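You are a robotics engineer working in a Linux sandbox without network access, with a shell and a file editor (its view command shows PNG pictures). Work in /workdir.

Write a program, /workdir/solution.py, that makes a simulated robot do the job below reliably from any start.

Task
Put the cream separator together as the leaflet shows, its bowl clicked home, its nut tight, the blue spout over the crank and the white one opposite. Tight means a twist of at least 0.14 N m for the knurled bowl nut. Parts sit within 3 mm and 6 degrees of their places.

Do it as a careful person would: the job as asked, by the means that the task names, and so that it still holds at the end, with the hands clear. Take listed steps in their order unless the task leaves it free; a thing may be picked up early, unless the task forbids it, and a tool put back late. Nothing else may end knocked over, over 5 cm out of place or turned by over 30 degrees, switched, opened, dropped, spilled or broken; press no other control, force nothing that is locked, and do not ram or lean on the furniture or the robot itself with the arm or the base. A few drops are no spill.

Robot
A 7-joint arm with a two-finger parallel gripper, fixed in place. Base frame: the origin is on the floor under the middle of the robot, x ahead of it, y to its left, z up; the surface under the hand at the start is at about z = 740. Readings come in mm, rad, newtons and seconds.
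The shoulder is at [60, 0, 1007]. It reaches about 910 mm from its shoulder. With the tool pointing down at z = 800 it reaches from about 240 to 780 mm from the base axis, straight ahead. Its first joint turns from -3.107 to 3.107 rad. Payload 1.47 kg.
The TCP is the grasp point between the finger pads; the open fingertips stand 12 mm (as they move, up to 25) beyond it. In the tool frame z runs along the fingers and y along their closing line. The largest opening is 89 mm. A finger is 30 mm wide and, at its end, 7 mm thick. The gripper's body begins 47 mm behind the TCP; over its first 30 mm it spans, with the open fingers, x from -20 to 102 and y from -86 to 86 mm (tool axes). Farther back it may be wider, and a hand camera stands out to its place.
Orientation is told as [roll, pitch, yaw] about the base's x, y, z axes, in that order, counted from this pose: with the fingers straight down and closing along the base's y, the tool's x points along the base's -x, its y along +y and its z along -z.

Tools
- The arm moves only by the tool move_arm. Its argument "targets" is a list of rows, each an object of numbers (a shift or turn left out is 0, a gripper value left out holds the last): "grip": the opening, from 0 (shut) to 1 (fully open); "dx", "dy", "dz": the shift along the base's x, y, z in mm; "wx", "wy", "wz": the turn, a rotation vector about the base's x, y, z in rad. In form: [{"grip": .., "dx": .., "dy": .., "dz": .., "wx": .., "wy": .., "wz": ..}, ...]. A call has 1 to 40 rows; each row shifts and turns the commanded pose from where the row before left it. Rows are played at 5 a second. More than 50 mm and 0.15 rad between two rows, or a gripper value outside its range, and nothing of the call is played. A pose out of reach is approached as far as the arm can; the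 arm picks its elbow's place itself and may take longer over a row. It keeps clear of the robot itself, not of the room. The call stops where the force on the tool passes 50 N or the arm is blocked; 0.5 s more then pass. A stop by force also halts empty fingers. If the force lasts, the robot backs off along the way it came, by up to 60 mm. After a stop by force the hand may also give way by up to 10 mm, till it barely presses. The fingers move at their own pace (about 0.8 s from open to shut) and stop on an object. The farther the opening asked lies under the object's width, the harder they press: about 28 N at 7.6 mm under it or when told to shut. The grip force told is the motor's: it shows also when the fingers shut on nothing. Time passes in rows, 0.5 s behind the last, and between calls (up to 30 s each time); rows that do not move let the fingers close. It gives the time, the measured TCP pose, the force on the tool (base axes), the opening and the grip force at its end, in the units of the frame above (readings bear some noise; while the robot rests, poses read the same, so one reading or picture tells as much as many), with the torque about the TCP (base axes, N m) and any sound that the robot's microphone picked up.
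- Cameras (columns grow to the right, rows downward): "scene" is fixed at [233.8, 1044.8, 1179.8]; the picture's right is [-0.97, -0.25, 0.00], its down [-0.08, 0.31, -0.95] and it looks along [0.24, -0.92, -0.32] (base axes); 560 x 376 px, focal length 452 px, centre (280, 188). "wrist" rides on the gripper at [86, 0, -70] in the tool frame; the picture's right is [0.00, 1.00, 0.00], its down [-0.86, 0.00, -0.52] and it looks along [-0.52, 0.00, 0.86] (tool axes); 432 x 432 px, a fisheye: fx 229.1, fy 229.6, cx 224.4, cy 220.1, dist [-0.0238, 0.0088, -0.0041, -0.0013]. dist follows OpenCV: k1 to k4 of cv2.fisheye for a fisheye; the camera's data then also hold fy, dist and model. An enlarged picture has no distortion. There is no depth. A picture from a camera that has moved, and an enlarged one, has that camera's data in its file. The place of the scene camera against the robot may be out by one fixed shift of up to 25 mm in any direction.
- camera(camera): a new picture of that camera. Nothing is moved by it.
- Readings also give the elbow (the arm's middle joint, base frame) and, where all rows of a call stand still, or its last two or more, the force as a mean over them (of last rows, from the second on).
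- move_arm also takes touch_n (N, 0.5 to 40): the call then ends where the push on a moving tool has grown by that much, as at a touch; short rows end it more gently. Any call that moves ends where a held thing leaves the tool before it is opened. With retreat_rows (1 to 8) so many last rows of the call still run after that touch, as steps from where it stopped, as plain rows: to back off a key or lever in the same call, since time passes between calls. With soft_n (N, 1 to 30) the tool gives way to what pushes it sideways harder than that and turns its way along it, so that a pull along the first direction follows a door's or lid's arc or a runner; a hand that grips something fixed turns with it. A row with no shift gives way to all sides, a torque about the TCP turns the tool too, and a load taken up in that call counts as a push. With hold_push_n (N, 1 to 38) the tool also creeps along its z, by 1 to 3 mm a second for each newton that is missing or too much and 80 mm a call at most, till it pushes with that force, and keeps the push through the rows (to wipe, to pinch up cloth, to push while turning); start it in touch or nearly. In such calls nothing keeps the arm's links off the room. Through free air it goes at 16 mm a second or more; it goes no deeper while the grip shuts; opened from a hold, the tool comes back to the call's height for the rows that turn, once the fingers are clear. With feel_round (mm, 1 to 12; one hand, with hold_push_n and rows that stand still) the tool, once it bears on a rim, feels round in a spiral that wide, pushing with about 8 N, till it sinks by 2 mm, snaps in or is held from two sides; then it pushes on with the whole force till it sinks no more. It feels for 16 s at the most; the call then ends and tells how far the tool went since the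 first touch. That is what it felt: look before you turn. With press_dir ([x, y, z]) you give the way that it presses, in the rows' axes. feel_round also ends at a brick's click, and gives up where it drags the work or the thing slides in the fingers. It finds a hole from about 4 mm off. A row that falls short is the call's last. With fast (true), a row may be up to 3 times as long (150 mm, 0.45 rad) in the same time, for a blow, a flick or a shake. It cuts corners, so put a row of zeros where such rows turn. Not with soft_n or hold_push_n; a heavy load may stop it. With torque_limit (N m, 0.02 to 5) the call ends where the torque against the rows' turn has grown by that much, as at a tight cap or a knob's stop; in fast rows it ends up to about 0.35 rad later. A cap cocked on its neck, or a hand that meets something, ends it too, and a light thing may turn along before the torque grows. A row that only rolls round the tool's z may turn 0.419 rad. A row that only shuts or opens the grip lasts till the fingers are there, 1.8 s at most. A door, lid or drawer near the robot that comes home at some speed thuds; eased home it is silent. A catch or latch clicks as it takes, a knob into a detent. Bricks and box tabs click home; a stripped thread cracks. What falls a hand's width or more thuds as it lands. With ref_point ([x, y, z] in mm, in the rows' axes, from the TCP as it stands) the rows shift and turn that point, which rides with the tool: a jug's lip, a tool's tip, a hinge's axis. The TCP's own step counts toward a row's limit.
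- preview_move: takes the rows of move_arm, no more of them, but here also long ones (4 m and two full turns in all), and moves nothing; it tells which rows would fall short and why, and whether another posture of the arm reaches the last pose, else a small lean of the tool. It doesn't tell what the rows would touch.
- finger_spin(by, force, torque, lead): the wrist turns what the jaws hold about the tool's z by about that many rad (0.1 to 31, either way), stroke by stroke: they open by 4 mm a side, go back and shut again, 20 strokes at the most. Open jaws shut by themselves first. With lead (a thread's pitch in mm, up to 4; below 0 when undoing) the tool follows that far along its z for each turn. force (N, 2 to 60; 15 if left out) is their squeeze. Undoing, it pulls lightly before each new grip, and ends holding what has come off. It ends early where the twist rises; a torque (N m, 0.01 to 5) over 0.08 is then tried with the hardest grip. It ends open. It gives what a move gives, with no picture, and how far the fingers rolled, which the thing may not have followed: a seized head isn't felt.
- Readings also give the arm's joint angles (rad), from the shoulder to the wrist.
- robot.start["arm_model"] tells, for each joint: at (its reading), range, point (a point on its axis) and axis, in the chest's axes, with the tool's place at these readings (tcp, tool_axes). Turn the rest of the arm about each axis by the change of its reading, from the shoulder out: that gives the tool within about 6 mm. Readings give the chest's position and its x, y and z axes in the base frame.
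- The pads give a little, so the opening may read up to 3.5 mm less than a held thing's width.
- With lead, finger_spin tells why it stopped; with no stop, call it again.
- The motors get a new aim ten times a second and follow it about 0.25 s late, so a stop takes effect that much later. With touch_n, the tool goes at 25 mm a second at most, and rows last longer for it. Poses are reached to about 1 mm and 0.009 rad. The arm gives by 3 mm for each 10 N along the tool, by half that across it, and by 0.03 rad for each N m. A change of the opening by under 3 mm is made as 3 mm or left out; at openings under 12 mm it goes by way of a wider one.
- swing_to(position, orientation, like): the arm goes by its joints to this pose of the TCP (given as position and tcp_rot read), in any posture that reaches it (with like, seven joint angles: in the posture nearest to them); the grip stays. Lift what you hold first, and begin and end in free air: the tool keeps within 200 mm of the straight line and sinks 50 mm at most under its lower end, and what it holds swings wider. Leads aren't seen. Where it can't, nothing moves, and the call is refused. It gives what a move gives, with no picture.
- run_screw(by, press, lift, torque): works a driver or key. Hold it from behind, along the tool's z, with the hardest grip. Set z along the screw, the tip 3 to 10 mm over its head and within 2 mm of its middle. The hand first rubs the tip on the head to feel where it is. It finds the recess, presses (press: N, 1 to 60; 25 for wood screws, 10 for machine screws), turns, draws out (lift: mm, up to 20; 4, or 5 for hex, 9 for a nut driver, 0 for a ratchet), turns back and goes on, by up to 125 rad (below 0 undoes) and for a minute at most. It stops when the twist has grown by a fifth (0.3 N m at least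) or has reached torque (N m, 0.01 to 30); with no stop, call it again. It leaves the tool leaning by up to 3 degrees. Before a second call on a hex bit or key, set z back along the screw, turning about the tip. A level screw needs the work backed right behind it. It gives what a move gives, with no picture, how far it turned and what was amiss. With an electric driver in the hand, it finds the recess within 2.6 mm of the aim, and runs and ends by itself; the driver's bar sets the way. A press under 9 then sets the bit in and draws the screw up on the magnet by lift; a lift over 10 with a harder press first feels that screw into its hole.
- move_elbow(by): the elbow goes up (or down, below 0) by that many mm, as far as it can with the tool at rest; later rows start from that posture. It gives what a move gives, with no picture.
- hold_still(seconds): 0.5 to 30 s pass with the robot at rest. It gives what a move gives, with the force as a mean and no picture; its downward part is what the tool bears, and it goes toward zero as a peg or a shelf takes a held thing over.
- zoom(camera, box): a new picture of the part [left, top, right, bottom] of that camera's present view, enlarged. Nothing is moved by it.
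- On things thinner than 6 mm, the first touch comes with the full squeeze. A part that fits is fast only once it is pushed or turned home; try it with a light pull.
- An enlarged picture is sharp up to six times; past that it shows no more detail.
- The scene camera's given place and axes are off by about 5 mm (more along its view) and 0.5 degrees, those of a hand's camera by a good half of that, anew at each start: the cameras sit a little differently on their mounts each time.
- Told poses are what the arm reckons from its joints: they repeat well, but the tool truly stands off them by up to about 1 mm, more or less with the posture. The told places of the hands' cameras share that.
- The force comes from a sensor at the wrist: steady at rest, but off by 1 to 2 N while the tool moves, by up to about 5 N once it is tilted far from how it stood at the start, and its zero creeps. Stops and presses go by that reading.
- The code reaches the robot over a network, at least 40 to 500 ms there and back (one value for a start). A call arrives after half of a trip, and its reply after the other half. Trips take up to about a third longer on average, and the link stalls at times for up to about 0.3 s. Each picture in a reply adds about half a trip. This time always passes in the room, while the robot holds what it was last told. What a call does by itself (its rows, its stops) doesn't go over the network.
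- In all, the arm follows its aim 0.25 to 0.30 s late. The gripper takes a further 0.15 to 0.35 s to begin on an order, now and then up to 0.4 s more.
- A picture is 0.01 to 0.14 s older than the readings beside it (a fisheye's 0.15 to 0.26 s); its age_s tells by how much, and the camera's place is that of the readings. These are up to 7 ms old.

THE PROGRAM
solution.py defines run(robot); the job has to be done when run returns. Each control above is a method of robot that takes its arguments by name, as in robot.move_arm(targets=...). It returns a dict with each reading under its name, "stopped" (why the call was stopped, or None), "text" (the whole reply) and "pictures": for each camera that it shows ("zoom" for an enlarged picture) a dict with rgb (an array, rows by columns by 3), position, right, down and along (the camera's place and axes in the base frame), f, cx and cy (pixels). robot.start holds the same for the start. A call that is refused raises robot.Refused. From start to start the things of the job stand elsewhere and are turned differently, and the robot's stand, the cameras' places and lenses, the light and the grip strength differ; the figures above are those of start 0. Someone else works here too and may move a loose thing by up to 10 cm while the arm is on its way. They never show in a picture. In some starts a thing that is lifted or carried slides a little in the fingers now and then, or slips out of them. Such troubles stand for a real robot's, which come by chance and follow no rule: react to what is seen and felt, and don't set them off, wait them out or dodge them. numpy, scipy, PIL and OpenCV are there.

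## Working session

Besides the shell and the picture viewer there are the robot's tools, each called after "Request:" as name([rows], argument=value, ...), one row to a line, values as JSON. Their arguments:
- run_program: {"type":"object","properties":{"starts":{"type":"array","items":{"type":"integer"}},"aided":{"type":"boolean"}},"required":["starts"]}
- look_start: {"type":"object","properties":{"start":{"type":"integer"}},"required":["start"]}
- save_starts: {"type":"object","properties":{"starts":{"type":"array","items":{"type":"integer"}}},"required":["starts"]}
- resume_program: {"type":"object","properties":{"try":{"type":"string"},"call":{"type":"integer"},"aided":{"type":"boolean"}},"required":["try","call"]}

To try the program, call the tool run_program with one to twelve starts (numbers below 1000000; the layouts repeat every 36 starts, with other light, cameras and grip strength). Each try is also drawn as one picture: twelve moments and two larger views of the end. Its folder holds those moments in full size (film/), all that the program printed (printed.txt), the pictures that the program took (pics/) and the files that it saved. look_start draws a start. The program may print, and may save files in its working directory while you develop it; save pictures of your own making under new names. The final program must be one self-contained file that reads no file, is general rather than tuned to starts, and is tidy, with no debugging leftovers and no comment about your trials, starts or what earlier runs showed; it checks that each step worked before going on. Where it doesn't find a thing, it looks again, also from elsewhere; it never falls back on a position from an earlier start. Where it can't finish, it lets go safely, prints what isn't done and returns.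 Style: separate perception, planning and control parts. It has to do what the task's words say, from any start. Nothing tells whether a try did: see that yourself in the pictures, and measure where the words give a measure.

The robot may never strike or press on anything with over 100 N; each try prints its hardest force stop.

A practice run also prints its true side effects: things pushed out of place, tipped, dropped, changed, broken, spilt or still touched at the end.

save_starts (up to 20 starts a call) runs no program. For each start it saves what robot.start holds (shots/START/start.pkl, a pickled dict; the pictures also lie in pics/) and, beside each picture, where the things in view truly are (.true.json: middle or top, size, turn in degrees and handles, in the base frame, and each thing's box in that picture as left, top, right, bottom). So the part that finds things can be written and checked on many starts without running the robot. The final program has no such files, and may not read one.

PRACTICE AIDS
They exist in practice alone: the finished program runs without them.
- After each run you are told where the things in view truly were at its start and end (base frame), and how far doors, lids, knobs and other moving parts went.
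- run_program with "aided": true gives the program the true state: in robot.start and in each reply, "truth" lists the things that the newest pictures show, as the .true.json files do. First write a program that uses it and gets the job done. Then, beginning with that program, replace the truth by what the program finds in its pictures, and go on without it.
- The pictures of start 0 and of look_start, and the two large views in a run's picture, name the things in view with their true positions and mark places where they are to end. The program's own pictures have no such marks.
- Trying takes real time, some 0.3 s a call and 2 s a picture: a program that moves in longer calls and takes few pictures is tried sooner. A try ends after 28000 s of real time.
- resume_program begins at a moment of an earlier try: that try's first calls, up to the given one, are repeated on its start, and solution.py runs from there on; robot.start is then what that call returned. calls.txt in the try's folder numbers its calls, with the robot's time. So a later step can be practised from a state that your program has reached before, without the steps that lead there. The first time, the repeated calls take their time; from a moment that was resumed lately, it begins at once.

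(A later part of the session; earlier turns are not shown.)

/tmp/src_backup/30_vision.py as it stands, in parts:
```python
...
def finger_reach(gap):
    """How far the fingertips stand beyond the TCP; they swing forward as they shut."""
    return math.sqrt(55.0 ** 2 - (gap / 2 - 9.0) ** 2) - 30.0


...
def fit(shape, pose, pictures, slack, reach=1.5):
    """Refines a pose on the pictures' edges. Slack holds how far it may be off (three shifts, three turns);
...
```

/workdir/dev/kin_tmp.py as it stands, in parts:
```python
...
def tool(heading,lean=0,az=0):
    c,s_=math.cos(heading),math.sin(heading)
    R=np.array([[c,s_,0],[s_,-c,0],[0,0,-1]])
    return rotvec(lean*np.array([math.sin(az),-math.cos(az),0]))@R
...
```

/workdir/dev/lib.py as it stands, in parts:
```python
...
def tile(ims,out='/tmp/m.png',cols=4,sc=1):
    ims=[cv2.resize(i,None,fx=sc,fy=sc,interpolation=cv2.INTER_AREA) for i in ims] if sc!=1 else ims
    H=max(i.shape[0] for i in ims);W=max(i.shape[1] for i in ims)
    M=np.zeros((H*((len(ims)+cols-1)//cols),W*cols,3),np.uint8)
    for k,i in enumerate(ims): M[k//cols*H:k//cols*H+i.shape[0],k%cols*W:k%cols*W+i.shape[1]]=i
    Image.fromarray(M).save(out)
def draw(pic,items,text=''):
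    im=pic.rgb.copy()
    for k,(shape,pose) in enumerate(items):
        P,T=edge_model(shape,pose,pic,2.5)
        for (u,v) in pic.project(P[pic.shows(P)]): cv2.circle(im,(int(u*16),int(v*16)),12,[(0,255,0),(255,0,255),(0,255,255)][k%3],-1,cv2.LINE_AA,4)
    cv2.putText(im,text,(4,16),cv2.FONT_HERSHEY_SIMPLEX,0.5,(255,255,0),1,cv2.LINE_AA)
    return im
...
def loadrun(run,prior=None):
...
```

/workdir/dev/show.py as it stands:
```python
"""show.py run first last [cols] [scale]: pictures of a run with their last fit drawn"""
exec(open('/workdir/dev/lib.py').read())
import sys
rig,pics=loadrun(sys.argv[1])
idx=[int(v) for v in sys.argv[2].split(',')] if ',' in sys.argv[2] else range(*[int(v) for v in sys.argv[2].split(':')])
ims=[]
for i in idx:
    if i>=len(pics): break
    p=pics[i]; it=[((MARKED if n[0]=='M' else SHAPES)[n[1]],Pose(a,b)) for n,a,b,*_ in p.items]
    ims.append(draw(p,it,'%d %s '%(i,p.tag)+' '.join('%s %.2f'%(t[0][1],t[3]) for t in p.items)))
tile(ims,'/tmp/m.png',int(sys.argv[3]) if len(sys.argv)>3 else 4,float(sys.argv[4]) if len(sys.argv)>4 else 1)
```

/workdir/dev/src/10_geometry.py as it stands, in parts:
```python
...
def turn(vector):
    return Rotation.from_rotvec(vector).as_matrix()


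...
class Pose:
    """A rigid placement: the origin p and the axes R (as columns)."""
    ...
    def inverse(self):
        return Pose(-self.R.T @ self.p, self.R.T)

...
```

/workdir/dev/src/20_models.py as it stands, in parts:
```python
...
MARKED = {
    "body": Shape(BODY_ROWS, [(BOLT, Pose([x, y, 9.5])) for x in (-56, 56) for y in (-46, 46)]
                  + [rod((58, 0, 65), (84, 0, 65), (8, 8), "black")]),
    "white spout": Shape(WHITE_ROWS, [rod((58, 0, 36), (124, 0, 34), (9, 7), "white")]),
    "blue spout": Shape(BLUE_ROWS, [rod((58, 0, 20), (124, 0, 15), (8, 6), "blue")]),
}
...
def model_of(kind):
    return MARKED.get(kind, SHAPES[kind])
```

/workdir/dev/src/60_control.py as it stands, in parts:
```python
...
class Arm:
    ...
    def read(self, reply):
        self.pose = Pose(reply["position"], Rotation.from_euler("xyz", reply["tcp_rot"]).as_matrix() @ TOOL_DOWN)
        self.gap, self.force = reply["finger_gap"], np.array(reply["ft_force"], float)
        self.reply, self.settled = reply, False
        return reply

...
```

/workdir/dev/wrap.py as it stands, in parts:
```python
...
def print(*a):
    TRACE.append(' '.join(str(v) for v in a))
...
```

Request:
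run_program(starts=[1,2,3])

```text
start 1: the program ran to its end; ended at 211 s after 153 calls; force stops 0; side effects: none; picture: runs/036_start1/film.png
truly, at the start (base frame, mm): bowl ring middle [406.0, 219.0, 753.0], turned -81.0 degrees; disc carrier middle [453.0, 99.0, 770.0], turned -27.0 degrees; separator disc middle [501.0, 384.0, 771.0], turned -89.0 degrees; separator disc middle [502.0, 314.0, 771.0], turned -89.0 degrees; separator disc middle [502.0, 244.0, 771.0], turned -89.0 degrees; separator disc middle [503.0, 174.0, 771.0], turned -89.0 degrees; separator disc middle [585.0, 385.0, 771.0], turned -89.0 degrees; separator disc middle [586.0, 315.0, 771.0], turned -89.0 degrees; separator disc middle [586.0, 245.0, 771.0], turned -89.0 degrees; top disc middle [587.0, 175.0, 777.0], turned -89.0 degrees; bowl hood middle [395.0, 425.0, 768.0], turned -11.0 degrees; skim milk spout middle [339.0, -234.0, 764.0], turned 63.0 degrees; cream spout middle [409.0, -509.0, 756.0], turned -19.0 degrees; float chamber middle [533.0, -286.0, 763.0], turned 42.0 degrees; milk float middle [771.0, 209.0, 750.0], turned 112.0 degrees; milk tank middle [627.0, -521.0, 784.0], turned 164.0 degrees
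truly, at the end (base frame, mm): bowl ring middle [530.0, -51.0, 874.0], turned -74.0 degrees; disc carrier middle [453.0, 99.0, 770.0], turned -27.0 degrees; separator disc middle [501.0, 384.0, 771.0], turned -89.0 degrees; separator disc middle [502.0, 314.0, 771.0], turned -89.0 degrees; separator disc middle [502.0, 244.0, 771.0], turned -89.0 degrees; separator disc middle [503.0, 174.0, 771.0], turned -89.0 degrees; separator disc middle [585.0, 385.0, 771.0], turned -89.0 degrees; separator disc middle [586.0, 315.0, 771.0], turned -89.0 degrees; separator disc middle [586.0, 245.0, 771.0], turned -89.0 degrees; top disc middle [587.0, 175.0, 777.0], turned -89.0 degrees; bowl hood middle [395.0, 425.0, 768.0], turned -11.0 degrees; skim milk spout middle [339.0, -234.0, 764.0], turned 63.0 degrees; cream spout middle [409.0, -509.0, 756.0], turned -19.0 degrees; float chamber middle [533.0, -286.0, 763.0], turned 42.0 degrees; milk float middle [771.0, 209.0, 750.0], turned 112.0 degrees; milk tank middle [627.0, -521.0, 784.0], turned 164.0 degrees
! LOST carrier [ 712.54 -305.62  746.48] ['set_on', 'pick_up', 'hover_over', 'see'] call 143
! FAILED carrier <run_path>.Trouble: the hand cannot get at the carrier call 153

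start 2: the program ran to its end; ended at 348 s after 233 calls; force stops 0; side effects: none; picture: runs/036_start2/film.png
truly, at the start (base frame, mm): bowl ring middle [431.0, 266.0, 753.0], turned -93.0 degrees; disc carrier middle [492.0, 16.0, 768.0], turned -153.0 degrees; separator disc middle [613.0, 433.0, 771.0], turned -99.0 degrees; separator disc middle [602.0, 363.0, 771.0], turned -99.0 degrees; separator disc middle [592.0, 294.0, 771.0], turned -99.0 degrees; separator disc middle [581.0, 225.0, 771.0], turned -99.0 degrees; separator disc middle [696.0, 420.0, 771.0], turned -99.0 degrees; separator disc middle [685.0, 351.0, 771.0], turned -99.0 degrees; separator disc middle [675.0, 281.0, 771.0], turned -99.0 degrees; top disc middle [664.0, 212.0, 777.0], turned -99.0 degrees; bowl hood middle [408.0, 376.0, 768.0], turned 5.0 degrees; skim milk spout middle [455.0, -177.0, 764.0], turned 26.0 degrees; cream spout middle [475.0, -456.0, 756.0], turned -74.0 degrees; float chamber middle [661.0, -197.0, 763.0], turned -172.0 degrees; milk float middle [715.0, 37.0, 750.0], turned 169.0 degrees; milk tank middle [690.0, -409.0, 784.0], turned 152.0 degrees
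truly, at the end (base frame, mm): bowl ring middle [582.0, -1.0, 877.0], turned -180.0 degrees; disc carrier middle [492.0, 16.0, 768.0], turned -153.0 degrees; separator disc middle [613.0, 433.0, 771.0], turned -99.0 degrees; separator disc middle [602.0, 363.0, 771.0], turned -99.0 degrees; separator disc middle [592.0, 294.0, 771.0], turned -99.0 degrees; separator disc middle [581.0, 225.0, 771.0], turned -99.0 degrees; separator disc middle [696.0, 420.0, 771.0], turned -99.0 degrees; separator disc middle [685.0, 351.0, 771.0], turned -99.0 degrees; separator disc middle [675.0, 281.0, 771.0], turned -99.0 degrees; top disc middle [664.0, 212.0, 777.0], turned -99.0 degrees; bowl hood middle [408.0, 376.0, 768.0], turned 5.0 degrees; skim milk spout middle [455.0, -177.0, 764.0], turned 26.0 degrees; cream spout middle [475.0, -456.0, 756.0], turned -74.0 degrees; float chamber middle [661.0, -197.0, 763.0], turned -172.0 degrees; milk float middle [715.0, 37.0, 750.0], turned 169.0 degrees; milk tank middle [690.0, -409.0, 784.0], turned 152.0 degrees
! SLID ring d [-0.66 -0.4  -0.77] w [ 4.46  2.79 -0.45] share 0.56 world [420.28 266.45 809.76] tilt 12.0 yaw -1.2
! OFF ring [0.51 1.44 2.71] tilt 4.5 yaw -0.0 share 0.81
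! OFF ring [0.47 1.38 2.71] tilt 4.6 yaw -0.0 share 0.82
! LOST ring [581.7   -1.22 876.04] ['set_on', 'pick_up_ring', 'tip_ring', 'reach_round'] call 131
! OFF ring [0.71 1.41 2.7 ] tilt 4.4 yaw -0.1 share 0.77
! OFF ring [0.47 1.48 2.83] tilt 4.5 yaw -0.0 share 0.83
! LOST ring [581.76  -1.17 875.96] ['set_on', 'pick_up_ring', 'tip_ring', 'reach_round'] call 150
! OFF ring [0.68 1.47 2.57] tilt 4.5 yaw -0.1 share 0.77
! OFF ring [0.28 1.62 2.49] tilt 4.6 yaw -0.0 share 0.83
! LOST ring [581.87  -1.18 876.44] ['set_on', 'pick_up_ring', 'tip_ring', 'reach_round'] call 169
! OFF ring [0.49 1.38 2.46] tilt 4.5 yaw -0.1 share 0.78
! OFF ring [0.38 1.55 2.29] tilt 4.7 yaw -0.0 share 0.80
! LOST ring [581.72  -1.15 876.13] ['set_on', 'pick_up_ring', 'tip_ring', 'reach_round'] call 188
! OFF ring [0.63 1.42 2.62] tilt 4.5 yaw -0.1 share 0.78
! OFF ring [0.53 1.48 2.62] tilt 4.4 yaw -0.0 share 0.84
! LOST ring [581.96  -0.95 876.15] ['set_on', 'pick_up_ring', 'tip_ring', 'reach_round'] call 207
! OFF ring [0.74 1.5  2.95] tilt 4.6 yaw -0.1 share 0.78
! OFF ring [0.35 1.37 2.61] tilt 4.2 yaw -0.0 share 0.78
! LOST ring [581.85  -1.21 876.16] ['set_on', 'pick_up_ring', 'tip_ring', 'reach_round'] call 226
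! OFF ring [0.64 1.66 2.96] tilt 4.6 yaw -0.1 share 0.78
! OFF ring [0.38 1.42 2.48] tilt 4.4 yaw -0.0 share 0.83
! FAILED ring <run_path>.Trouble: the ring could not be put in its place call 233

start 3: the program ran to its end; ended at 950 s after 508 calls; force stops 0; side effects: sep skim is still touched; picture: runs/036_start3/film.png
truly, at the start (base frame, mm): bowl ring middle [497.0, 127.0, 753.0], turned -79.0 degrees; disc carrier middle [766.0, 314.0, 762.0], turned 119.0 degrees; separator disc middle [603.0, 345.0, 771.0], turned -90.0 degrees; separator disc middle [603.0, 275.0, 771.0], turned -90.0 degrees; separator disc middle [603.0, 205.0, 771.0], turned -90.0 degrees; separator disc middle [603.0, 135.0, 771.0], turned -90.0 degrees; separator disc middle [687.0, 345.0, 771.0], turned -90.0 degrees; separator disc middle [687.0, 275.0, 771.0], turned -90.0 degrees; separator disc middle [687.0, 205.0, 771.0], turned -90.0 degrees; top disc middle [687.0, 135.0, 777.0], turned -90.0 degrees; bowl hood middle [457.0, 337.0, 768.0], turned 180.0 degrees; skim milk spout middle [494.0, -168.0, 764.0], turned -79.0 degrees; cream spout middle [459.0, -516.0, 756.0], turned -96.0 degrees; float chamber middle [750.0, -261.0, 763.0], turned 3.0 degrees; milk float middle [797.0, -10.0, 750.0], turned -3.0 degrees; milk tank middle [650.0, -490.0, 784.0], turned -163.0 degrees
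truly, at the end (base frame, mm): bowl hood middle [630.0, -100.0, 904.0], turned 129.0 degrees; skim milk spout middle [631.0, -67.0, 904.0], turned -90.0 degrees; cream spout middle [459.0, -516.0, 756.0], turned -96.0 degrees; float chamber middle [750.0, -261.0, 763.0], turned 3.0 degrees; milk float middle [797.0, -10.0, 750.0], turned -3.0 degrees; milk tank middle [650.0, -490.0, 784.0], turned -163.0 degrees; tap plug middle [687.0, 65.0, 804.0], turned -90.0 degrees; bowl bottom middle [630.0, -100.0, 904.0], turned 94.0 degrees; knurled bowl nut middle [630.0, -100.0, 941.0], turned -111.0 degrees; ring holder middle [498.0, 128.0, 747.0], turned -78.0 degrees; disc holder middle [645.0, 205.0, 760.0], turned -90.0 degrees; leaflet middle [955.0, -176.0, 873.0], turned -91.0 degrees
! SLID ring d [ 0.55 -0.39 -2.47] w [ 4.98  1.26 -0.2 ] share 0.80 world [494.43 136.77 810.99] tilt 11.1 yaw -0.4
! SLID ring d [ 0.74 -0.49 -2.1 ] w [ 1.79 -2.05 -1.68] share 0.86 world [631.07 -99.19 889.39] tilt 3.6 yaw -27.1
! FAILED white spout <run_path>.Trouble: the white spout does not go onto its seat call 508
```

```bash
ls /workdir/runs | tail -3
```

```text
036_start1
036_start2
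036_start3
```

```bash
cd /workdir && cat > dev/tr.sh <<'E'
#!/bin/bash
# tr.sh run section [width]: compact trace of a section (regex on the ===== line)
cat /workdir/runs/$1*/trace.txt | awk -v pat="$2" 'BEGIN{on=(pat=="start")} /^=====/{on=($0 ~ pat)} on' | sed -e "s/ mean force: \[[^]]*\]//" -e "s/ T \[[^]]*\]//" -e "s/'//g" -e 's/move_ //' -e 's/ tilt 0.0 yaw 0.0//' -e 's/stopped in row [0-9]*: //' | awk '/picture [0-9]+$/{printf "p%s ",$3; next}{print}' | cut -c1-${3:-200}
E
dev/tr.sh 036_start3 'white' | head -60; dev/tr.sh 036_start3 ' ring'; dev/tr.sh 036_start2 ' ring' | head -50
```

```text
===== 13 white spout
GRASP white spout heading 1.32 (out -0.43) tip 0.00 side 1
 #438 swing {} t861 [447.6, -188.1, 1005.8] F [0.3, -0.5, 0.4] gap 47.7 0.1 
 #439 {d: [0.0, 0.0, 0.0], g: 13.0} t863 [447.6, -188.2, 1005.7] F [0.2, -0.6, 0.2] gap 12.8 0.1
 #440 {d: [0.0, 0.0, -138.6]} t865 [447.4, -188.6, 867.6] F [0.6, -0.7, 0.4] gap 12.8 0.1 
p119 SEE white spout [ 500.58 -201.98  740.  ] tilt 0.0 yaw 101.3 moved [ 0.29 -0.26  0.  ] share 0.86
 #442 {d: [0.3, -0.3, -43.0]} t867 [447.6, -188.4, 824.0] F [0.0, -0.5, 0.4] gap 12.8 0.1 
 #443 {touch_n: 4, d: [0.0, 0.0, -20.9]} t868 [447.7, -188.5, 803.1] F [0.1, 0.0, 0.5] gap 12.8 0.0 
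p120 SEE white spout [ 500.68 -201.78  740.  ] tilt 0.0 yaw 101.3 moved [0.09 0.2  0.  ] share 0.74
 #445 {d: [0.0, 0.0, 0.0], g: 0.0} t871 [448.0, -188.7, 803.4] F [0.3, -0.4, 0.7] gap 6.1 27.7
 #446 {touch_n: 15, d: [0.0, 0.0, 25.0]} t873 [447.7, -188.3, 828.4] F [0.2, 0.0, -1.4] gap 6.1 27.6 
 #447 {d: [0.0, 0.0, 35.0]} t874 [447.4, -188.4, 862.7] F [-0.1, -0.6, -1.5] gap 6.1 27.4 
p121 HELD white spout d [-0.7  -1.06 -1.64] w [-0.44 -0.17  0.88] share 0.71 world [ 499.06 -201.64  801.37] tilt 0.3 yaw 100.5
 #449 {d: [0.0, 0.0, 181.8]} t877 [447.7, -188.1, 1045.1] F [0.5, -0.2, -1.2] gap 6.1 27.7 
 #450 swing {} t879 [582.3, -77.8, 1044.0] F [0.3, -0.7, -1.6] gap 6.1 27.3 
 #451 {d: [0.0, 0.0, -20.0]} t880 [582.2, -77.9, 1025.6] F [0.1, -0.5, -0.9] gap 6.1 27.4 
p122 HELD white spout d [ 0.06 -0.57 -0.05] w [ 0.37 -0.05  0.11] share 0.75 world [629.66 -99.77 963.13] tilt 0.3 yaw 90.0
 #453 {touch_n: 3, d: [0.0, 0.0, -79.8]} t885 [582.0, -78.2, 944.7] F [0.1, -0.3, -0.9] gap 6.1 27.0 
p123 HELD white spout d [-0.15 -0.27 -0.12] w [ 0.29 -0.19  0.03] share 0.73 world [629.38 -99.88 882.81] tilt 0.6 yaw 90.0
 #455 {d: [-0.1, -0.3, -0.4]} t887 [581.9, -78.3, 944.6] F [0.1, -0.3, -1.0] gap 6.1 27.7 
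p124 HELD white spout d [-0.01 -0.15 -0.06] w [ 0.15 -0.07  0.01] share 0.74 world [629.36 -99.72 882.97] tilt 0.5 yaw 90.0
 #457 {d: [0.1, -0.3, -0.4]} t888 [582.1, -78.3, 944.2] F [-0.1, -0.4, -0.9] gap 6.1 27.6 
p125 HELD white spout d [-0.06 -0.19  0.03] w [ 0.17 -0.06  0.05] share 0.73 world [629.8  -99.76 882.88] tilt 0.1 yaw 89.9
 #459 {d: [0.1, -0.5, 0.0]} t890 [582.5, -78.9, 944.7] F [0.1, -0.3, -1.1] gap 6.1 27.6 
 #460 {touch_n: 3, d: [0.0, 0.0, -18.2]} t893 [582.3, -79.3, 931.4] F [0.4, -0.3, 0.6] gap 6.1 27.8 TOUCH
 #461 {d: [0.0, 0.0, 12.4]} t894 [582.3, -79.0, 944.4] F [0.3, -0.2, -1.3] gap 6.1 27.3 
p126 HELD white spout d [ 0.05  0.02 -0.18] w [-0.03 -0.08 -0.04] share 0.72 world [ 630.24 -100.64  883.17] tilt 0.5 yaw 90.5
 #463 {d: [-0.1, 0.2, 0.0]} t896 [582.0, -79.4, 943.6] F [0.2, -0.1, -1.0] gap 6.1 27.4 
p127 HELD white spout d [-0.07 -0.2   0.07] w [ 0.17 -0.05  0.05] share 0.72 world [ 630.06 -100.42  882.69] tilt 0.2 yaw 89.9
 #465 {touch_n: 3, d: [0.0, 0.0, -17.6]} t899 [582.9, -79.1, 931.9] F [-0.1, -0.2, 0.9] gap 6.1 26.7 TOUCH
 #466 {d: [0.0, 0.0, 11.9]} t900 [582.2, -78.9, 943.7] F [0.1, -0.1, -1.6] gap 6.1 27.3 
p128 HELD white spout d [-0.08  0.04 -0.08] w [-0.06 -0.07  0.01] share 0.73 world [ 630.06 -100.31  882.66] tilt 0.1 yaw 89.9
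 #468 {d: [1.0, 0.1, 0.3]} t902 [583.0, -78.7, 944.1] F [0.0, 0.0, -1.5] gap 6.1 27.1 
p129 HELD white spout d [ 0.01 -0.06 -0.04] w [ 0.05 -0.04  0.  ] share 0.72 world [ 630.92 -100.05  883.17] tilt 0.1 yaw 89.9
 #470 {touch_n: 3, d: [0.0, 0.0, -18.0]} t906 [583.0, -79.2, 931.9] F [0.0, -0.4, -0.7] gap 6.1 27.5 TOUCH
 #471 {d: [0.0, 0.0, 11.9]} t907 [583.0, -79.1, 944.6] F [0.0, -0.5, -1.2] gap 6.1 28.0 
p130 HELD white spout d [-0.02  0.02 -0.12] w [-0.06 -0.08 -0.01] share 0.72 world [ 630.95 -100.47  883.48] tilt 0.1 yaw 89.9
 #473 {d: [-1.9, 0.9, -0.5]} t909 [581.4, -78.3, 943.6] F [0.1, -0.4, -0.9] gap 6.1 27.8 
p131 HELD white spout d [-0.06 -0.04 -0.01] w [ 0.05 -0.08  0.01] share 0.73 world [629.51 -99.93 883.11] tilt 0.1 yaw 89.9
 #475 {d: [-0.5, 0.3, -0.2]} t910 [581.1, -77.5, 943.3] F [0.2, 0.0, -1.0] gap 6.1 27.4 
p132 HELD white spout d [-0.04  0.02  0.05] w [ 0.02 -0.03 -0.01] share 0.72 world [629.01 -98.56 882.43] tilt 0.3 yaw 90.4
 #477 {d: [0.0, -0.7, 0.4]} t912 [580.2, -79.1, 943.7] F [-0.1, -0.4, -1.0] gap 6.1 27.3 
 #478 {touch_n: 3, d: [0.0, 0.0, -17.8]} t915 [581.4, -78.7, 932.0] F [-0.3, -0.4, 0.7] gap 6.1 27.1 TOUCH
 #479 {d: [0.0, 0.0, 11.5]} t916 [580.9, -78.7, 943.0] F [-0.1, -0.3, -1.5] gap 6.1 27.6 
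p133 HELD white spout d [-0.04  0.02 -0.09] w [-0.06 -0.03  0.02] share 0.73 world [ 628.98 -100.09  883.01] tilt 0.2 yaw 89.9
 #481 {d: [1.2, -1.2, 0.1]} t918 [582.0, -79.3, 943.9] F [0.1, -0.3, -0.9] gap 6.1 27.2 
p134 HELD white spout d [ 0.12  0.02 -0.09] w [-0.03  0.01 -0.04] share 0.73 world [ 630.66 -100.94  883.51] tilt 0.4 yaw 90.4
 #483 {d: [-0.2, -0.4, -0.2]} t920 [582.2, -79.6, 943.6] F [0.0, -0.4, -0.9] gap 6.1 26.9 
p135 HELD white spout d [-0.05 -0.12  0.18] w [0.1  0.04 0.05] share 0.73 world [ 629.77 -100.83  882.52] tilt 0.3 yaw 89.9
 #485 {d: [0.1, -0.4, 0.3]} t922 [581.5, -80.7, 944.2] F [-0.2, -0.4, -1.0] gap 6.1 27.3 
 #486 {touch_n: 3, d: [0.0, 0.0, -17.8]} t924 [582.3, -79.7, 932.1] F [-0.1, -0.1, 0.5] gap 6.1 27.2 TOUCH
 #487 {d: [0.0, 0.0, 11.6]} t925 [581.9, -80.5, 944.3] F [0.3, -0.1, -1.3] gap 6.1 27.1 
p136 HELD white spout d [ 0.03 -0.01 -0.03] w [ 0.04 -0.03 -0.02] share 0.72 world [ 629.37 -101.31  883.06] tilt 0.3 yaw 89.9
 #489 {d: [1.0, 2.1, -0.3]} t927 [582.7, -78.2, 943.2] F [0.0, -0.4, -1.3] gap 6.1 26.7 
p137 HELD white spout d [-0.01  0.05 -0.08] w [-0.06 -0.04 -0.01] share 0.73 world [631.56 -99.83 883.3 ] tilt 0.4 yaw 89.9
 #491 {d: [-0.5, 0.2, 0.1]} t929 [583.0, -78.0, 944.0] F [0.2, -0.2, -1.0] gap 6.1 27.7 
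p138 HELD white spout d [-0.02 -0.02  0.01] w [ 0.01 -0.03  0.01] share 0.73 world [630.77 -98.82 883.25] tilt 0.4 yaw 90.4
 #493 {d: [-0.2, -0.5, -0.3]} t931 [582.5, -78.6, 943.3] F [0.3, -0.4, -1.2] gap 6.1 26.9 
 #494 {touch_n: 3, d: [0.0, 0.0, -17.3]} t933 [582.2, -78.7, 931.5] F [0.0, -0.2, 0.7] gap 6.1 27.6 TOUCH
 #495 {d: [0.0, 0.0, 11.7]} t934 [581.9, -78.4, 943.7] F [0.4, -0.3, -1.1] gap 6.1 27.5 
===== 1 ring
GRASP ring heading 0.28 (out 0.28) tip 0.00 side 0
 #74 swing {} t133 [496.8, 127.5, 995.6] F [0.2, -0.1, 0.2] gap 32.6 0.1 
 #75 {d: [0.0, 0.0, 0.0], g: 84.0} t135 [496.8, 127.0, 995.3] F [0.3, -0.2, 0.1] gap 83.8 0.0
 #76 {d: [0.0, 0.0, -167.3]} t137 [497.4, 127.3, 828.3] F [0.2, 0.3, -0.1] gap 83.8 0.0 
p25 SEE ring [496.37 126.76 752.  ] moved [-0.63 -0.24  0.  ] share 0.84
RIB 54
GRASP ring heading 6.44 (out 0.28) tip 0.00 side 0
 #78 {d: [0.0, 0.0, 167.3]} t140 [496.1, 126.2, 996.3] F [0.2, 0.1, 0.0] gap 83.8 0.1 
 #79 swing {} t141 [496.5, 126.4, 996.0] F [-0.1, 0.1, 0.1] gap 83.8 0.1 
 #80 {d: [0.0, 0.0, -167.3]} t143 [496.0, 127.4, 827.6] F [-0.3, 0.0, -0.4] gap 83.8 0.0 
p26 SEE ring [496.72 126.48 752.  ] moved [ 0.35 -0.28  0.  ] share 0.94
 #82 {d: [0.3, -0.3, -43.0]} t145 [497.5, 126.8, 785.8] F [0.1, -0.5, 0.2] gap 83.8 0.1 
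 #83 {touch_n: 4, d: [0.0, 0.0, -18.0]} t147 [496.6, 126.4, 767.3] F [0.2, -0.1, 0.2] gap 83.8 0.1 
p27 SEE ring [496.76 126.66 752.  ] moved [0.04 0.18 0.  ] share 0.88
 #85 {d: [0.0, 0.0, 0.0], g: 66.0} t149 [496.7, 126.4, 767.5] F [0.0, -0.1, 0.6] gap 70.1 9.1
 #86 {d: [-0.4, 2.4, 3.5]} t150 [496.3, 128.8, 771.3] F [-0.6, 0.2, 2.1] gap 70.1 8.8 
 #87 {d: [-1.7, 10.9, 0.0]} t152 [494.2, 139.6, 771.2] F [0.1, -0.1, 0.2] gap 68.8 6.8 
 #88 {d: [0.0, 0.0, 0.0], g: 80.0} t154 [494.2, 139.4, 771.2] F [-0.1, -0.1, 0.3] gap 79.7 0.0
 #89 {d: [0.0, 0.0, 40.0]} t155 [493.9, 139.2, 810.7] F [0.0, 0.0, 0.1] gap 79.7 0.0 
p28 TIPPED [495.39 136.55 749.85] tilt 16.1 yaw -0.1 moved [-1.37  9.88 -2.15] share 0.94
GRASP ring heading 0.33 (out 0.30) tip 0.00 side -1
 #91 {d: [0.0, 0.0, 192.8]} t157 [494.2, 139.5, 1003.8] F [0.2, 0.0, -0.3] gap 79.7 0.1 
 #92 swing {} t159 [508.8, 96.1, 1004.9] F [0.2, -0.4, 0.0] gap 79.7 0.1 
 #93 {d: [0.0, 0.0, 0.0], g: 17.5} t162 [508.8, 96.2, 1004.9] F [0.2, -0.3, 0.0] gap 17.6 0.0
 #94 {d: [0.0, 0.0, -165.6]} t164 [509.5, 96.1, 839.7] F [0.3, -0.1, -0.1] gap 17.6 0.0 
p29 SEE ring [495.23 136.32 749.92] tilt 16.1 yaw -0.1 moved [-0.15 -0.23  0.07] share 0.96
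 #96 {d: [-2.4, 6.6, -42.3]} t166 [506.5, 103.4, 797.0] F [-0.1, -0.5, -0.2] gap 17.6 0.0 
 #97 {touch_n: 4, d: [-1.0, 2.9, -18.2]} t167 [505.5, 106.0, 778.6] F [0.4, -0.6, 0.0] gap 17.6 0.0 
p30 SEE ring [495.33 136.58 750.11] tilt 16.1 yaw -0.1 moved [0.09 0.26 0.18] share 0.92
 #99 {d: [0.0, 0.0, 0.0], g: 0.0} t170 [506.4, 105.2, 780.4] F [0.2, -1.8, 3.5] gap 8.3 28.2
 #100 {touch_n: 15, d: [0.0, 0.0, 25.0]} t172 [505.3, 105.6, 803.7] F [0.3, -0.6, -0.3] gap 8.3 27.1 
 #101 {d: [0.0, 0.0, 35.0]} t173 [504.7, 105.3, 838.6] F [0.4, -0.3, 0.0] gap 8.3 28.2 
p31 ! SLID ring d [ 0.55 -0.39 -2.47] w [ 4.98  1.26 -0.2 ] share 0.80 world [494.43 136.77 810.99] tilt 11.1 yaw -0.4
 #103 {d: [0.0, 0.0, 177.6]} t176 [504.9, 105.5, 1016.3] F [0.4, -0.1, -0.5] gap 8.3 27.7 
 #104 swing {} t178 [624.7, -132.5, 1009.9] F [0.2, -0.9, 0.3] gap 8.3 28.3 
 #105 {d: [0.0, 0.0, -23.1]} t180 [624.9, -134.1, 986.2] F [0.0, -0.8, 0.3] gap 8.3 27.8 
p32 HELD ring d [-0.08  0.04  0.01] w [ 0.04 -0.08  0.02] share 0.81 world [630.32 -98.76 961.84] tilt 5.0 yaw -29.2
 #107 {touch_n: 3, d: [0.0, 0.0, -74.6]} t185 [624.9, -134.3, 911.4] F [0.2, -0.7, 0.2] gap 8.3 28.3 
p33 ! SLID ring d [ 0.74 -0.49 -2.1 ] w [ 1.79 -2.05 -1.68] share 0.86 world [631.07 -99.19 889.39] tilt 3.6 yaw -27.1
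 #109 {d: [-1.2, 1.3, -1.0]} t186 [623.1, -133.7, 910.5] F [-0.1, -0.8, -0.1] gap 8.3 28.0 
p34 HELD ring d [-0.   -0.02 -0.02] w [ 0.06  0.01 -0.  ] share 0.86 world [630.15 -98.96 887.15] tilt 5.0 yaw -27.1
 #111 {touch_n: 2, d: [0.0, 0.0, -9.8]} t189 [623.5, -133.7, 904.3] F [-0.5, -1.3, 0.4] gap 8.3 27.7 TOUCH
 #112 {touch_n: 2, d: [-0.3, -1.8, 0.0]} t190 [623.1, -134.9, 904.4] F [0.3, -0.8, 0.2] gap 8.3 27.7 
 #113 {d: [0.0, 0.0, 0.0], g: 14.8} t192 [623.0, -135.1, 904.5] F [0.1, -1.3, 0.3] gap 14.7 0.1
 #114 {d: [-2.5, -13.4, 54.8]} t193 [620.3, -148.5, 959.1] F [0.4, -0.5, -0.6] gap 15.4 0.1 
p35 ON ring [1.35 0.07 0.63] tilt 0.5 yaw 0.0 share 0.71
 #116 hold_ {seconds: 0.5} t195 [620.5, -148.2, 959.3] F [0.1, -0.5, 0.1] gap 15.4 0.0
== checkpoint 1 call 116
===== 1 ring
GRASP ring heading 0.87 (out 0.62) tip 0.00 side 0
 #74 swing {} t128 [432.4, 265.6, 995.3] F [-0.1, -0.1, 0.0] gap 32.8 0.0 
 #75 {d: [0.0, 0.0, 0.0], g: 84.0} t131 [431.8, 266.2, 995.3] F [-0.1, -0.2, 0.1] gap 83.5 0.2
 #76 {d: [0.0, 0.0, -167.1]} t132 [431.7, 265.8, 828.5] F [0.1, -0.1, -0.6] gap 84.1 0.0 
p25 SEE ring [431.56 266.21 752.  ] moved [-0.44  0.21  0.  ] share 0.93
RIB 40
GRASP ring heading 1.48 (out 0.62) tip 0.00 side 0
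 #78 {d: [0.0, 0.0, 167.1]} t135 [431.4, 265.5, 995.8] F [0.1, 0.1, -0.1] gap 83.5 0.0 
 #79 swing {} t137 [431.6, 265.9, 995.7] F [0.0, -0.1, 0.1] gap 84.1 0.0 
 #80 {d: [0.0, 0.0, -167.1]} t138 [431.7, 265.9, 828.9] F [-0.3, 0.0, 0.2] gap 83.5 0.1 
p26 SEE ring [431.55 266.42 752.  ] moved [-0.02  0.22  0.  ] share 0.92
 #82 {d: [-0.0, 0.2, -43.0]} t140 [431.3, 266.5, 785.4] F [0.0, 0.0, 0.1] gap 83.5 0.0 
 #83 {touch_n: 4, d: [0.0, 0.0, -18.0]} t142 [431.2, 266.1, 767.2] F [-0.1, 0.0, 0.0] gap 83.5 0.1 
p27 SEE ring [431.48 266.32 752.  ] moved [-0.07 -0.11  0.  ] share 0.86
 #85 {d: [0.0, 0.0, 0.0], g: 66.0} t144 [431.2, 266.1, 767.6] F [0.0, 0.0, 0.1] gap 69.9 10.0
 #86 {d: [-2.4, 0.2, 3.5]} t145 [429.0, 266.4, 771.4] F [-0.6, -0.3, 0.1] gap 69.6 8.3 
 #87 {d: [-11.0, 1.0, 0.0]} t147 [418.5, 267.8, 770.7] F [-0.5, 0.2, 0.2] gap 69.3 7.0 
 #88 {d: [0.0, 0.0, 0.0], g: 80.0} t148 [418.5, 267.7, 770.7] F [-0.6, 0.2, 0.5] gap 80.3 0.0
 #89 {d: [0.0, 0.0, 40.0]} t149 [417.9, 267.5, 811.2] F [-0.6, 0.3, 0.3] gap 80.3 0.0 
p28 TIPPED [422.15 267.06 750.34] tilt 16.3 yaw -0.6 moved [-9.34  0.75 -1.66] share 0.94
GRASP ring heading 1.50 (out 0.64) tip 0.00 side -1
 #91 {d: [0.0, 0.0, 192.4]} t152 [417.9, 267.9, 1003.2] F [-0.7, 0.3, 0.5] gap 80.3 0.0 
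 #92 swing {} t153 [464.7, 264.4, 1004.8] F [0.8, -0.5, 0.1] gap 80.3 0.0 
 #93 {d: [0.0, 0.0, 0.0], g: 17.5} t156 [464.5, 264.3, 1004.5] F [0.8, -0.4, 0.0] gap 17.1 0.0
 #94 {d: [0.0, 0.0, -164.5]} t157 [465.0, 264.3, 840.4] F [1.3, 0.2, 0.3] gap 17.1 0.0 
p29 SEE ring [421.76 266.94 749.96] tilt 16.4 yaw -0.6 moved [-0.38 -0.12 -0.38] share 0.96
 #96 {d: [-7.5, 0.3, -42.7]} t159 [457.0, 264.8, 796.8] F [0.8, -0.2, 0.2] gap 17.1 0.0 
 #97 {touch_n: 4, d: [-3.0, 0.2, -18.3]} t161 [453.8, 264.7, 778.6] F [0.8, -0.5, -0.1] gap 17.1 0.1 
p30 SEE ring [422.1  266.81 750.36] tilt 16.4 yaw -0.6 moved [ 0.33 -0.12  0.39] share 0.96
 #99 {d: [0.0, 0.0, 0.0], g: 0.0} t163 [454.7, 264.9, 780.2] F [1.5, -0.6, 2.5] gap 8.7 27.6
 #100 {touch_n: 15, d: [0.0, 0.0, 25.0]} t165 [453.7, 264.7, 804.1] F [0.7, -0.7, -0.2] gap 8.7 27.8 
 #101 {d: [0.0, 0.0, 35.0]} t166 [452.7, 264.6, 838.3] F [0.8, -0.6, 0.2] gap 8.7 27.6 
p31 ! SLID ring d [-0.66 -0.4  -0.77] w [ 4.46  2.79 -0.45] share 0.56 world [420.28 266.45 809.76] tilt 12.0 yaw -1.2
 #103 {d: [0.0, 0.0, 178.7]} t168 [453.6, 264.2, 1017.8] F [0.8, -0.3, 0.1] gap 8.7 27.6 
 #104 swing {} t171 [582.7, -33.8, 1009.8] F [0.2, -0.1, -0.1] gap 8.7 27.6 
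 #105 {d: [0.0, 0.0, -23.1]} t173 [582.4, -35.8, 986.2] F [0.4, -0.2, 0.2] gap 8.7 27.5 
p32 HELD ring d [ 0.   -0.1   0.11] w [ 0.12  0.06 -0.02] share 0.61 world [580.5    0.65 961.29] tilt 4.9 yaw -86.8
 #107 {touch_n: 3, d: [0.0, 0.0, -74.3]} t177 [582.8, -35.0, 911.3] F [0.2, -0.2, 0.0] gap 8.7 27.7 
p33 HELD ring d [-0.06  0.1  -0.11] w [-0.11 -0.12  0.04] share 0.57 world [580.58   1.24 886.66] tilt 5.0 yaw -86.8
 #109 {touch_n: 2, d: [0.0, 0.0, -9.9]} t180 [582.5, -34.9, 901.6] F [0.4, -0.3, 0.0] gap 8.7 27.6 
 #110 {touch_n: 2, d: [0.1, -1.8, 0.0]} t181 [583.0, -37.4, 901.6] F [0.3, -0.1, 0.0] gap 8.7 27.8 
 #111 {d: [0.0, 0.0, 0.0], g: 14.8} t182 [583.0, -37.1, 901.6] F [0.2, 0.0, 0.0] gap 14.5 0.0
 #112 {d: [-0.5, -15.8, 54.3]} t183 [581.8, -53.2, 955.0] F [0.5, -0.1, -0.3] gap 14.5 0.0 
p34 ! OFF ring [0.51 1.44 2.71] tilt 4.5 yaw -0.0 share 0.81
 #114 {d: [0.0, 0.0, 51.5]} t186 [582.2, -53.2, 1006.9] F [0.6, -0.2, -0.4] gap 14.5 0.0 
 #115 swing {} t188 [580.8, -0.1, 1022.2] F [0.4, -0.4, 0.0] gap 14.5 0.0 
 #116 {d: [0.0, 0.0, 0.0], g: 88.8} t190 [580.8, -0.4, 1021.7] F [0.0, -0.1, 0.0] gap 88.7 0.0
p35  #118 swing {} t194 [580.8, -0.1, 1021.9] F [-0.1, 0.1, 0.1] gap 88.7 0.0 
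p36 ! OFF ring [0.47 1.38 2.71] tilt 4.6 yaw -0.0 share 0.82
```

```bash
cd /workdir && python3 dev/show.py 036_start2 28:36 4 0.85; cp /tmp/m.png /tmp/m2.png; python3 dev/show.py 036_start3 30,31,33,35,119,120,121,123 4 0.85
```

```text
(no output)
```

View /tmp/m2.png

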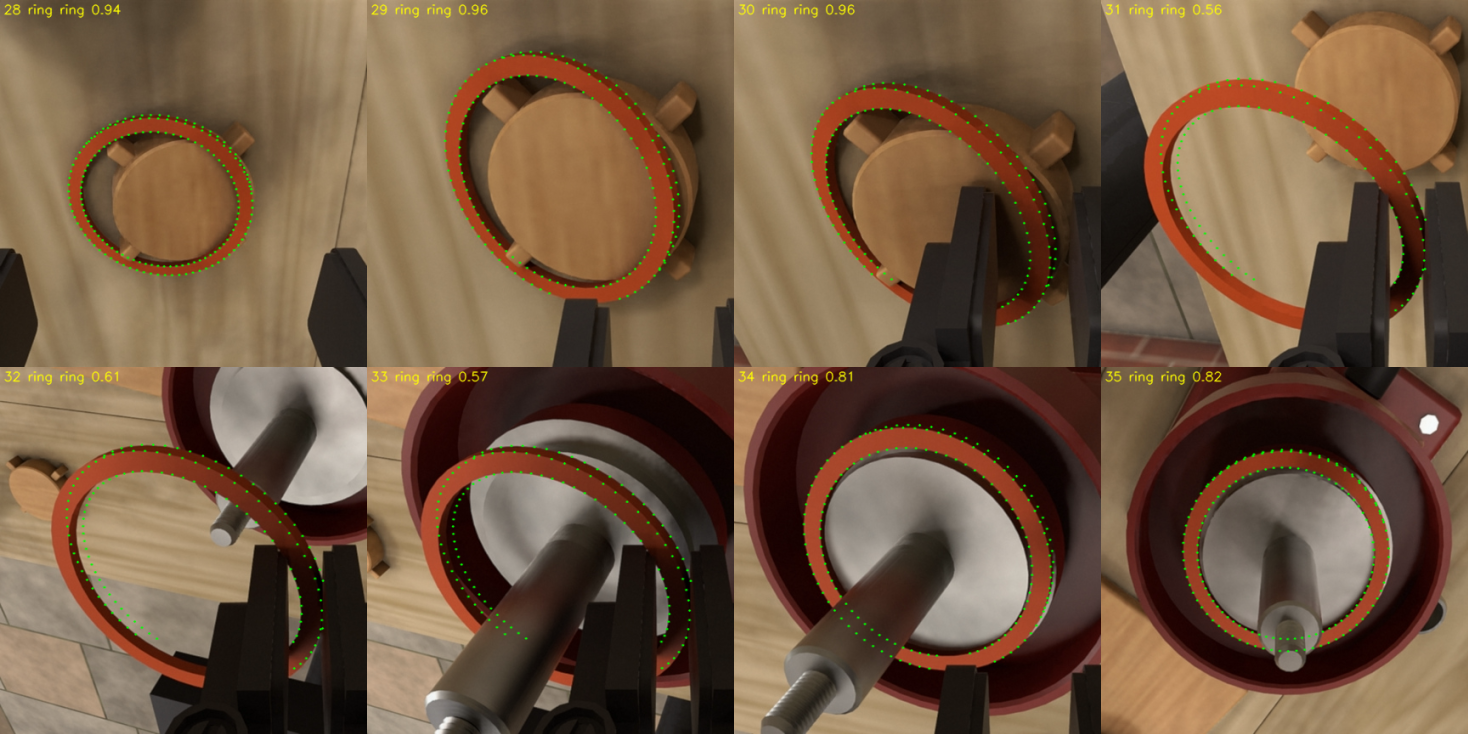

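View /tmp/m.png

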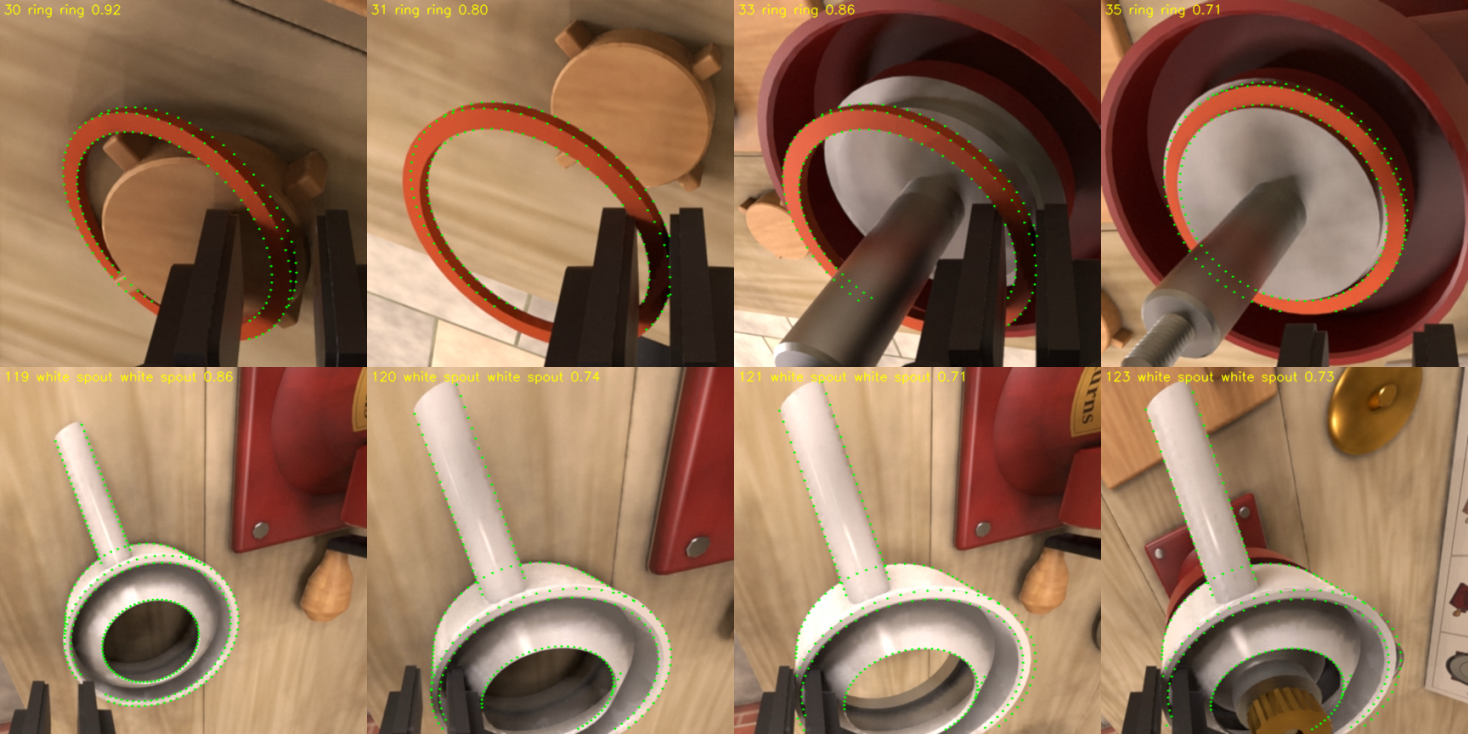

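```bash
cd /workdir && cat > /tmp/t.py <<'E'
exec(open('/workdir/dev/lib.py').read())
rng=np.random.default_rng(0)
def multi(run,i,kind,n=40,sd=1.5,sr=0.04):
    rig,pics=cache.setdefault(run,None) or loadrun(run); cache[run]=(rig,pics)
    p=pics[i]; it=p.items[0]; was=Pose(it[4],it[5]); res=[]
    pads=p.tool@Pose([0,0,finger_reach(p.gap)-4])
    t=time.time()
    for k in range(n):
        d=Pose(rng.normal(0,sd,3)*(k>0),turn(rng.normal(0,sr,3)*[1,.5,.3]*(k>0)))
        pose,sh=fit(model_of(kind),pads@d@pads.inverse()@was,[p],[2,2,2,.05,.05,.05*(kind in MARKED)],1.5)
        h=p.tool.inverse()@pose; res.append((sh,h.p,h.axis*57.3,pose))
    res.sort(key=lambda r:-r[0]); print(run,i,kind,'%.1fs'%(time.time()-t),'was',(p.tool.inverse()@was).p,(p.tool.inverse()@was).axis*57.3)
    for r in res[:20:4]: print('   %.3f'%r[0],r[1],r[2])
    return draw(p,[(model_of(kind),res[0][3])],'%d %.2f'%(i,res[0][0]))
cache={}
ims=[multi('036_start3',i,'white spout') for i in (120,121,123)]+[multi('036_start2',i,'ring',sr=0.2) for i in (31,32)]+[multi('036_start3',31,'ring',sr=0.2)]
tile(ims,cols=3,sc=1.1)
E
python3 /tmp/t.py
```

```text
036_start3 120 white spout 0.5s was [-0.24 54.6  63.16] [  0.1   -0.09 -57.3 ]
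   0.750 [ 0.03 54.72 63.36] [ -0.02  -0.03 -57.3 ]
   0.748 [ 0.03 54.68 63.32] [ -0.    -0.02 -57.3 ]
   0.703 [ 0.16 54.54 60.92] [  0.6   -0.51 -57.29]
   0.689 [ 0.12 54.5  59.55] [  1.25  -0.78 -57.28]
   0.619 [ 0.87 55.21 59.01] [  0.85  -1.54 -57.27]
036_start3 121 white spout 0.6s was [ 0.3  54.27 63.4 ] [  0.11   0.   -57.3 ]
   0.773 [-0.82 52.86 63.7 ] [ -0.01   0.21 -57.3 ]
   0.754 [-0.94 53.05 63.9 ] [  0.06   0.08 -57.3 ]
   0.753 [-0.94 53.03 63.87] [  0.08   0.1  -57.3 ]
   0.719 [-0.58 52.65 61.03] [  0.75  -0.16 -57.29]
   0.660 [-0.7  52.64 60.21] [  1.22  -0.39 -57.29]
036_start3 123 white spout 0.5s was [-0.34 52.64 61.7 ] [  0.34  -0.06 -57.3 ]
   0.773 [-0.77 52.42 64.06] [ -0.06   0.74 -57.3 ]
   0.772 [-0.76 52.37 64.02] [ -0.05   0.77 -57.29]
   0.732 [-0.53 52.18 61.35] [  0.68   0.39 -57.29]
   0.726 [-0.59 52.36 60.58] [  1.07  -0.01 -57.29]
   0.722 [-0.56 52.31 60.57] [  1.05   0.03 -57.29]
036_start2 31 ring 0.3s was [ -0.5  -27.41  34.72] [  0.08 -24.79 -51.66]
   0.901 [ -0.18 -28.99  30.29] [  0.25 -16.91 -54.75]
   0.567 [ -1.52 -27.77  34.19] [ -2.16 -20.91 -53.31]
   0.499 [ -3.91 -27.55  36.34] [  0.28 -21.91 -52.95]
   0.363 [ -2.37 -27.4   35.44] [  2.51 -23.35 -52.27]
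   0.327 [  2.99 -30.85  32.98] [  7.9  -18.15 -53.77]
036_start2 32 ring 0.3s was [ -1.16 -27.82  33.95] [ -2.66 -20.69 -53.37]
   0.937 [ -0.23 -29.04  30.42] [  0.27 -16.99 -54.72]
   0.709 [ -0.19 -28.51  31.87] [ -2.08 -18.37 -54.24]
   0.624 [ -1.26 -28.1   32.28] [ -0.12 -19.77 -53.78]
   0.546 [  0.81 -29.98  27.4 ] [  1.92 -13.35 -55.69]
   0.422 [  0.47 -25.19  33.31] [ -7.01 -23.98 -51.56]
036_start3 31 ring 0.3s was [ -0.58 -27.67  35.48] [  0.19 -24.94 -51.59]
   0.930 [  0.35 -28.69  31.45] [  0.45 -18.46 -54.24]
   0.657 [  2.51 -26.78  27.89] [ -0.66 -18.92 -54.08]
   0.466 [ -1.2  -26.92  37.32] [ -4.86 -23.59 -51.99]
   0.400 [ -2.18 -26.    38.25] [ -4.52 -25.45 -51.14]
   0.353 [ -7.   -30.68  32.56] [  8.77  -7.92 -56.07]
```

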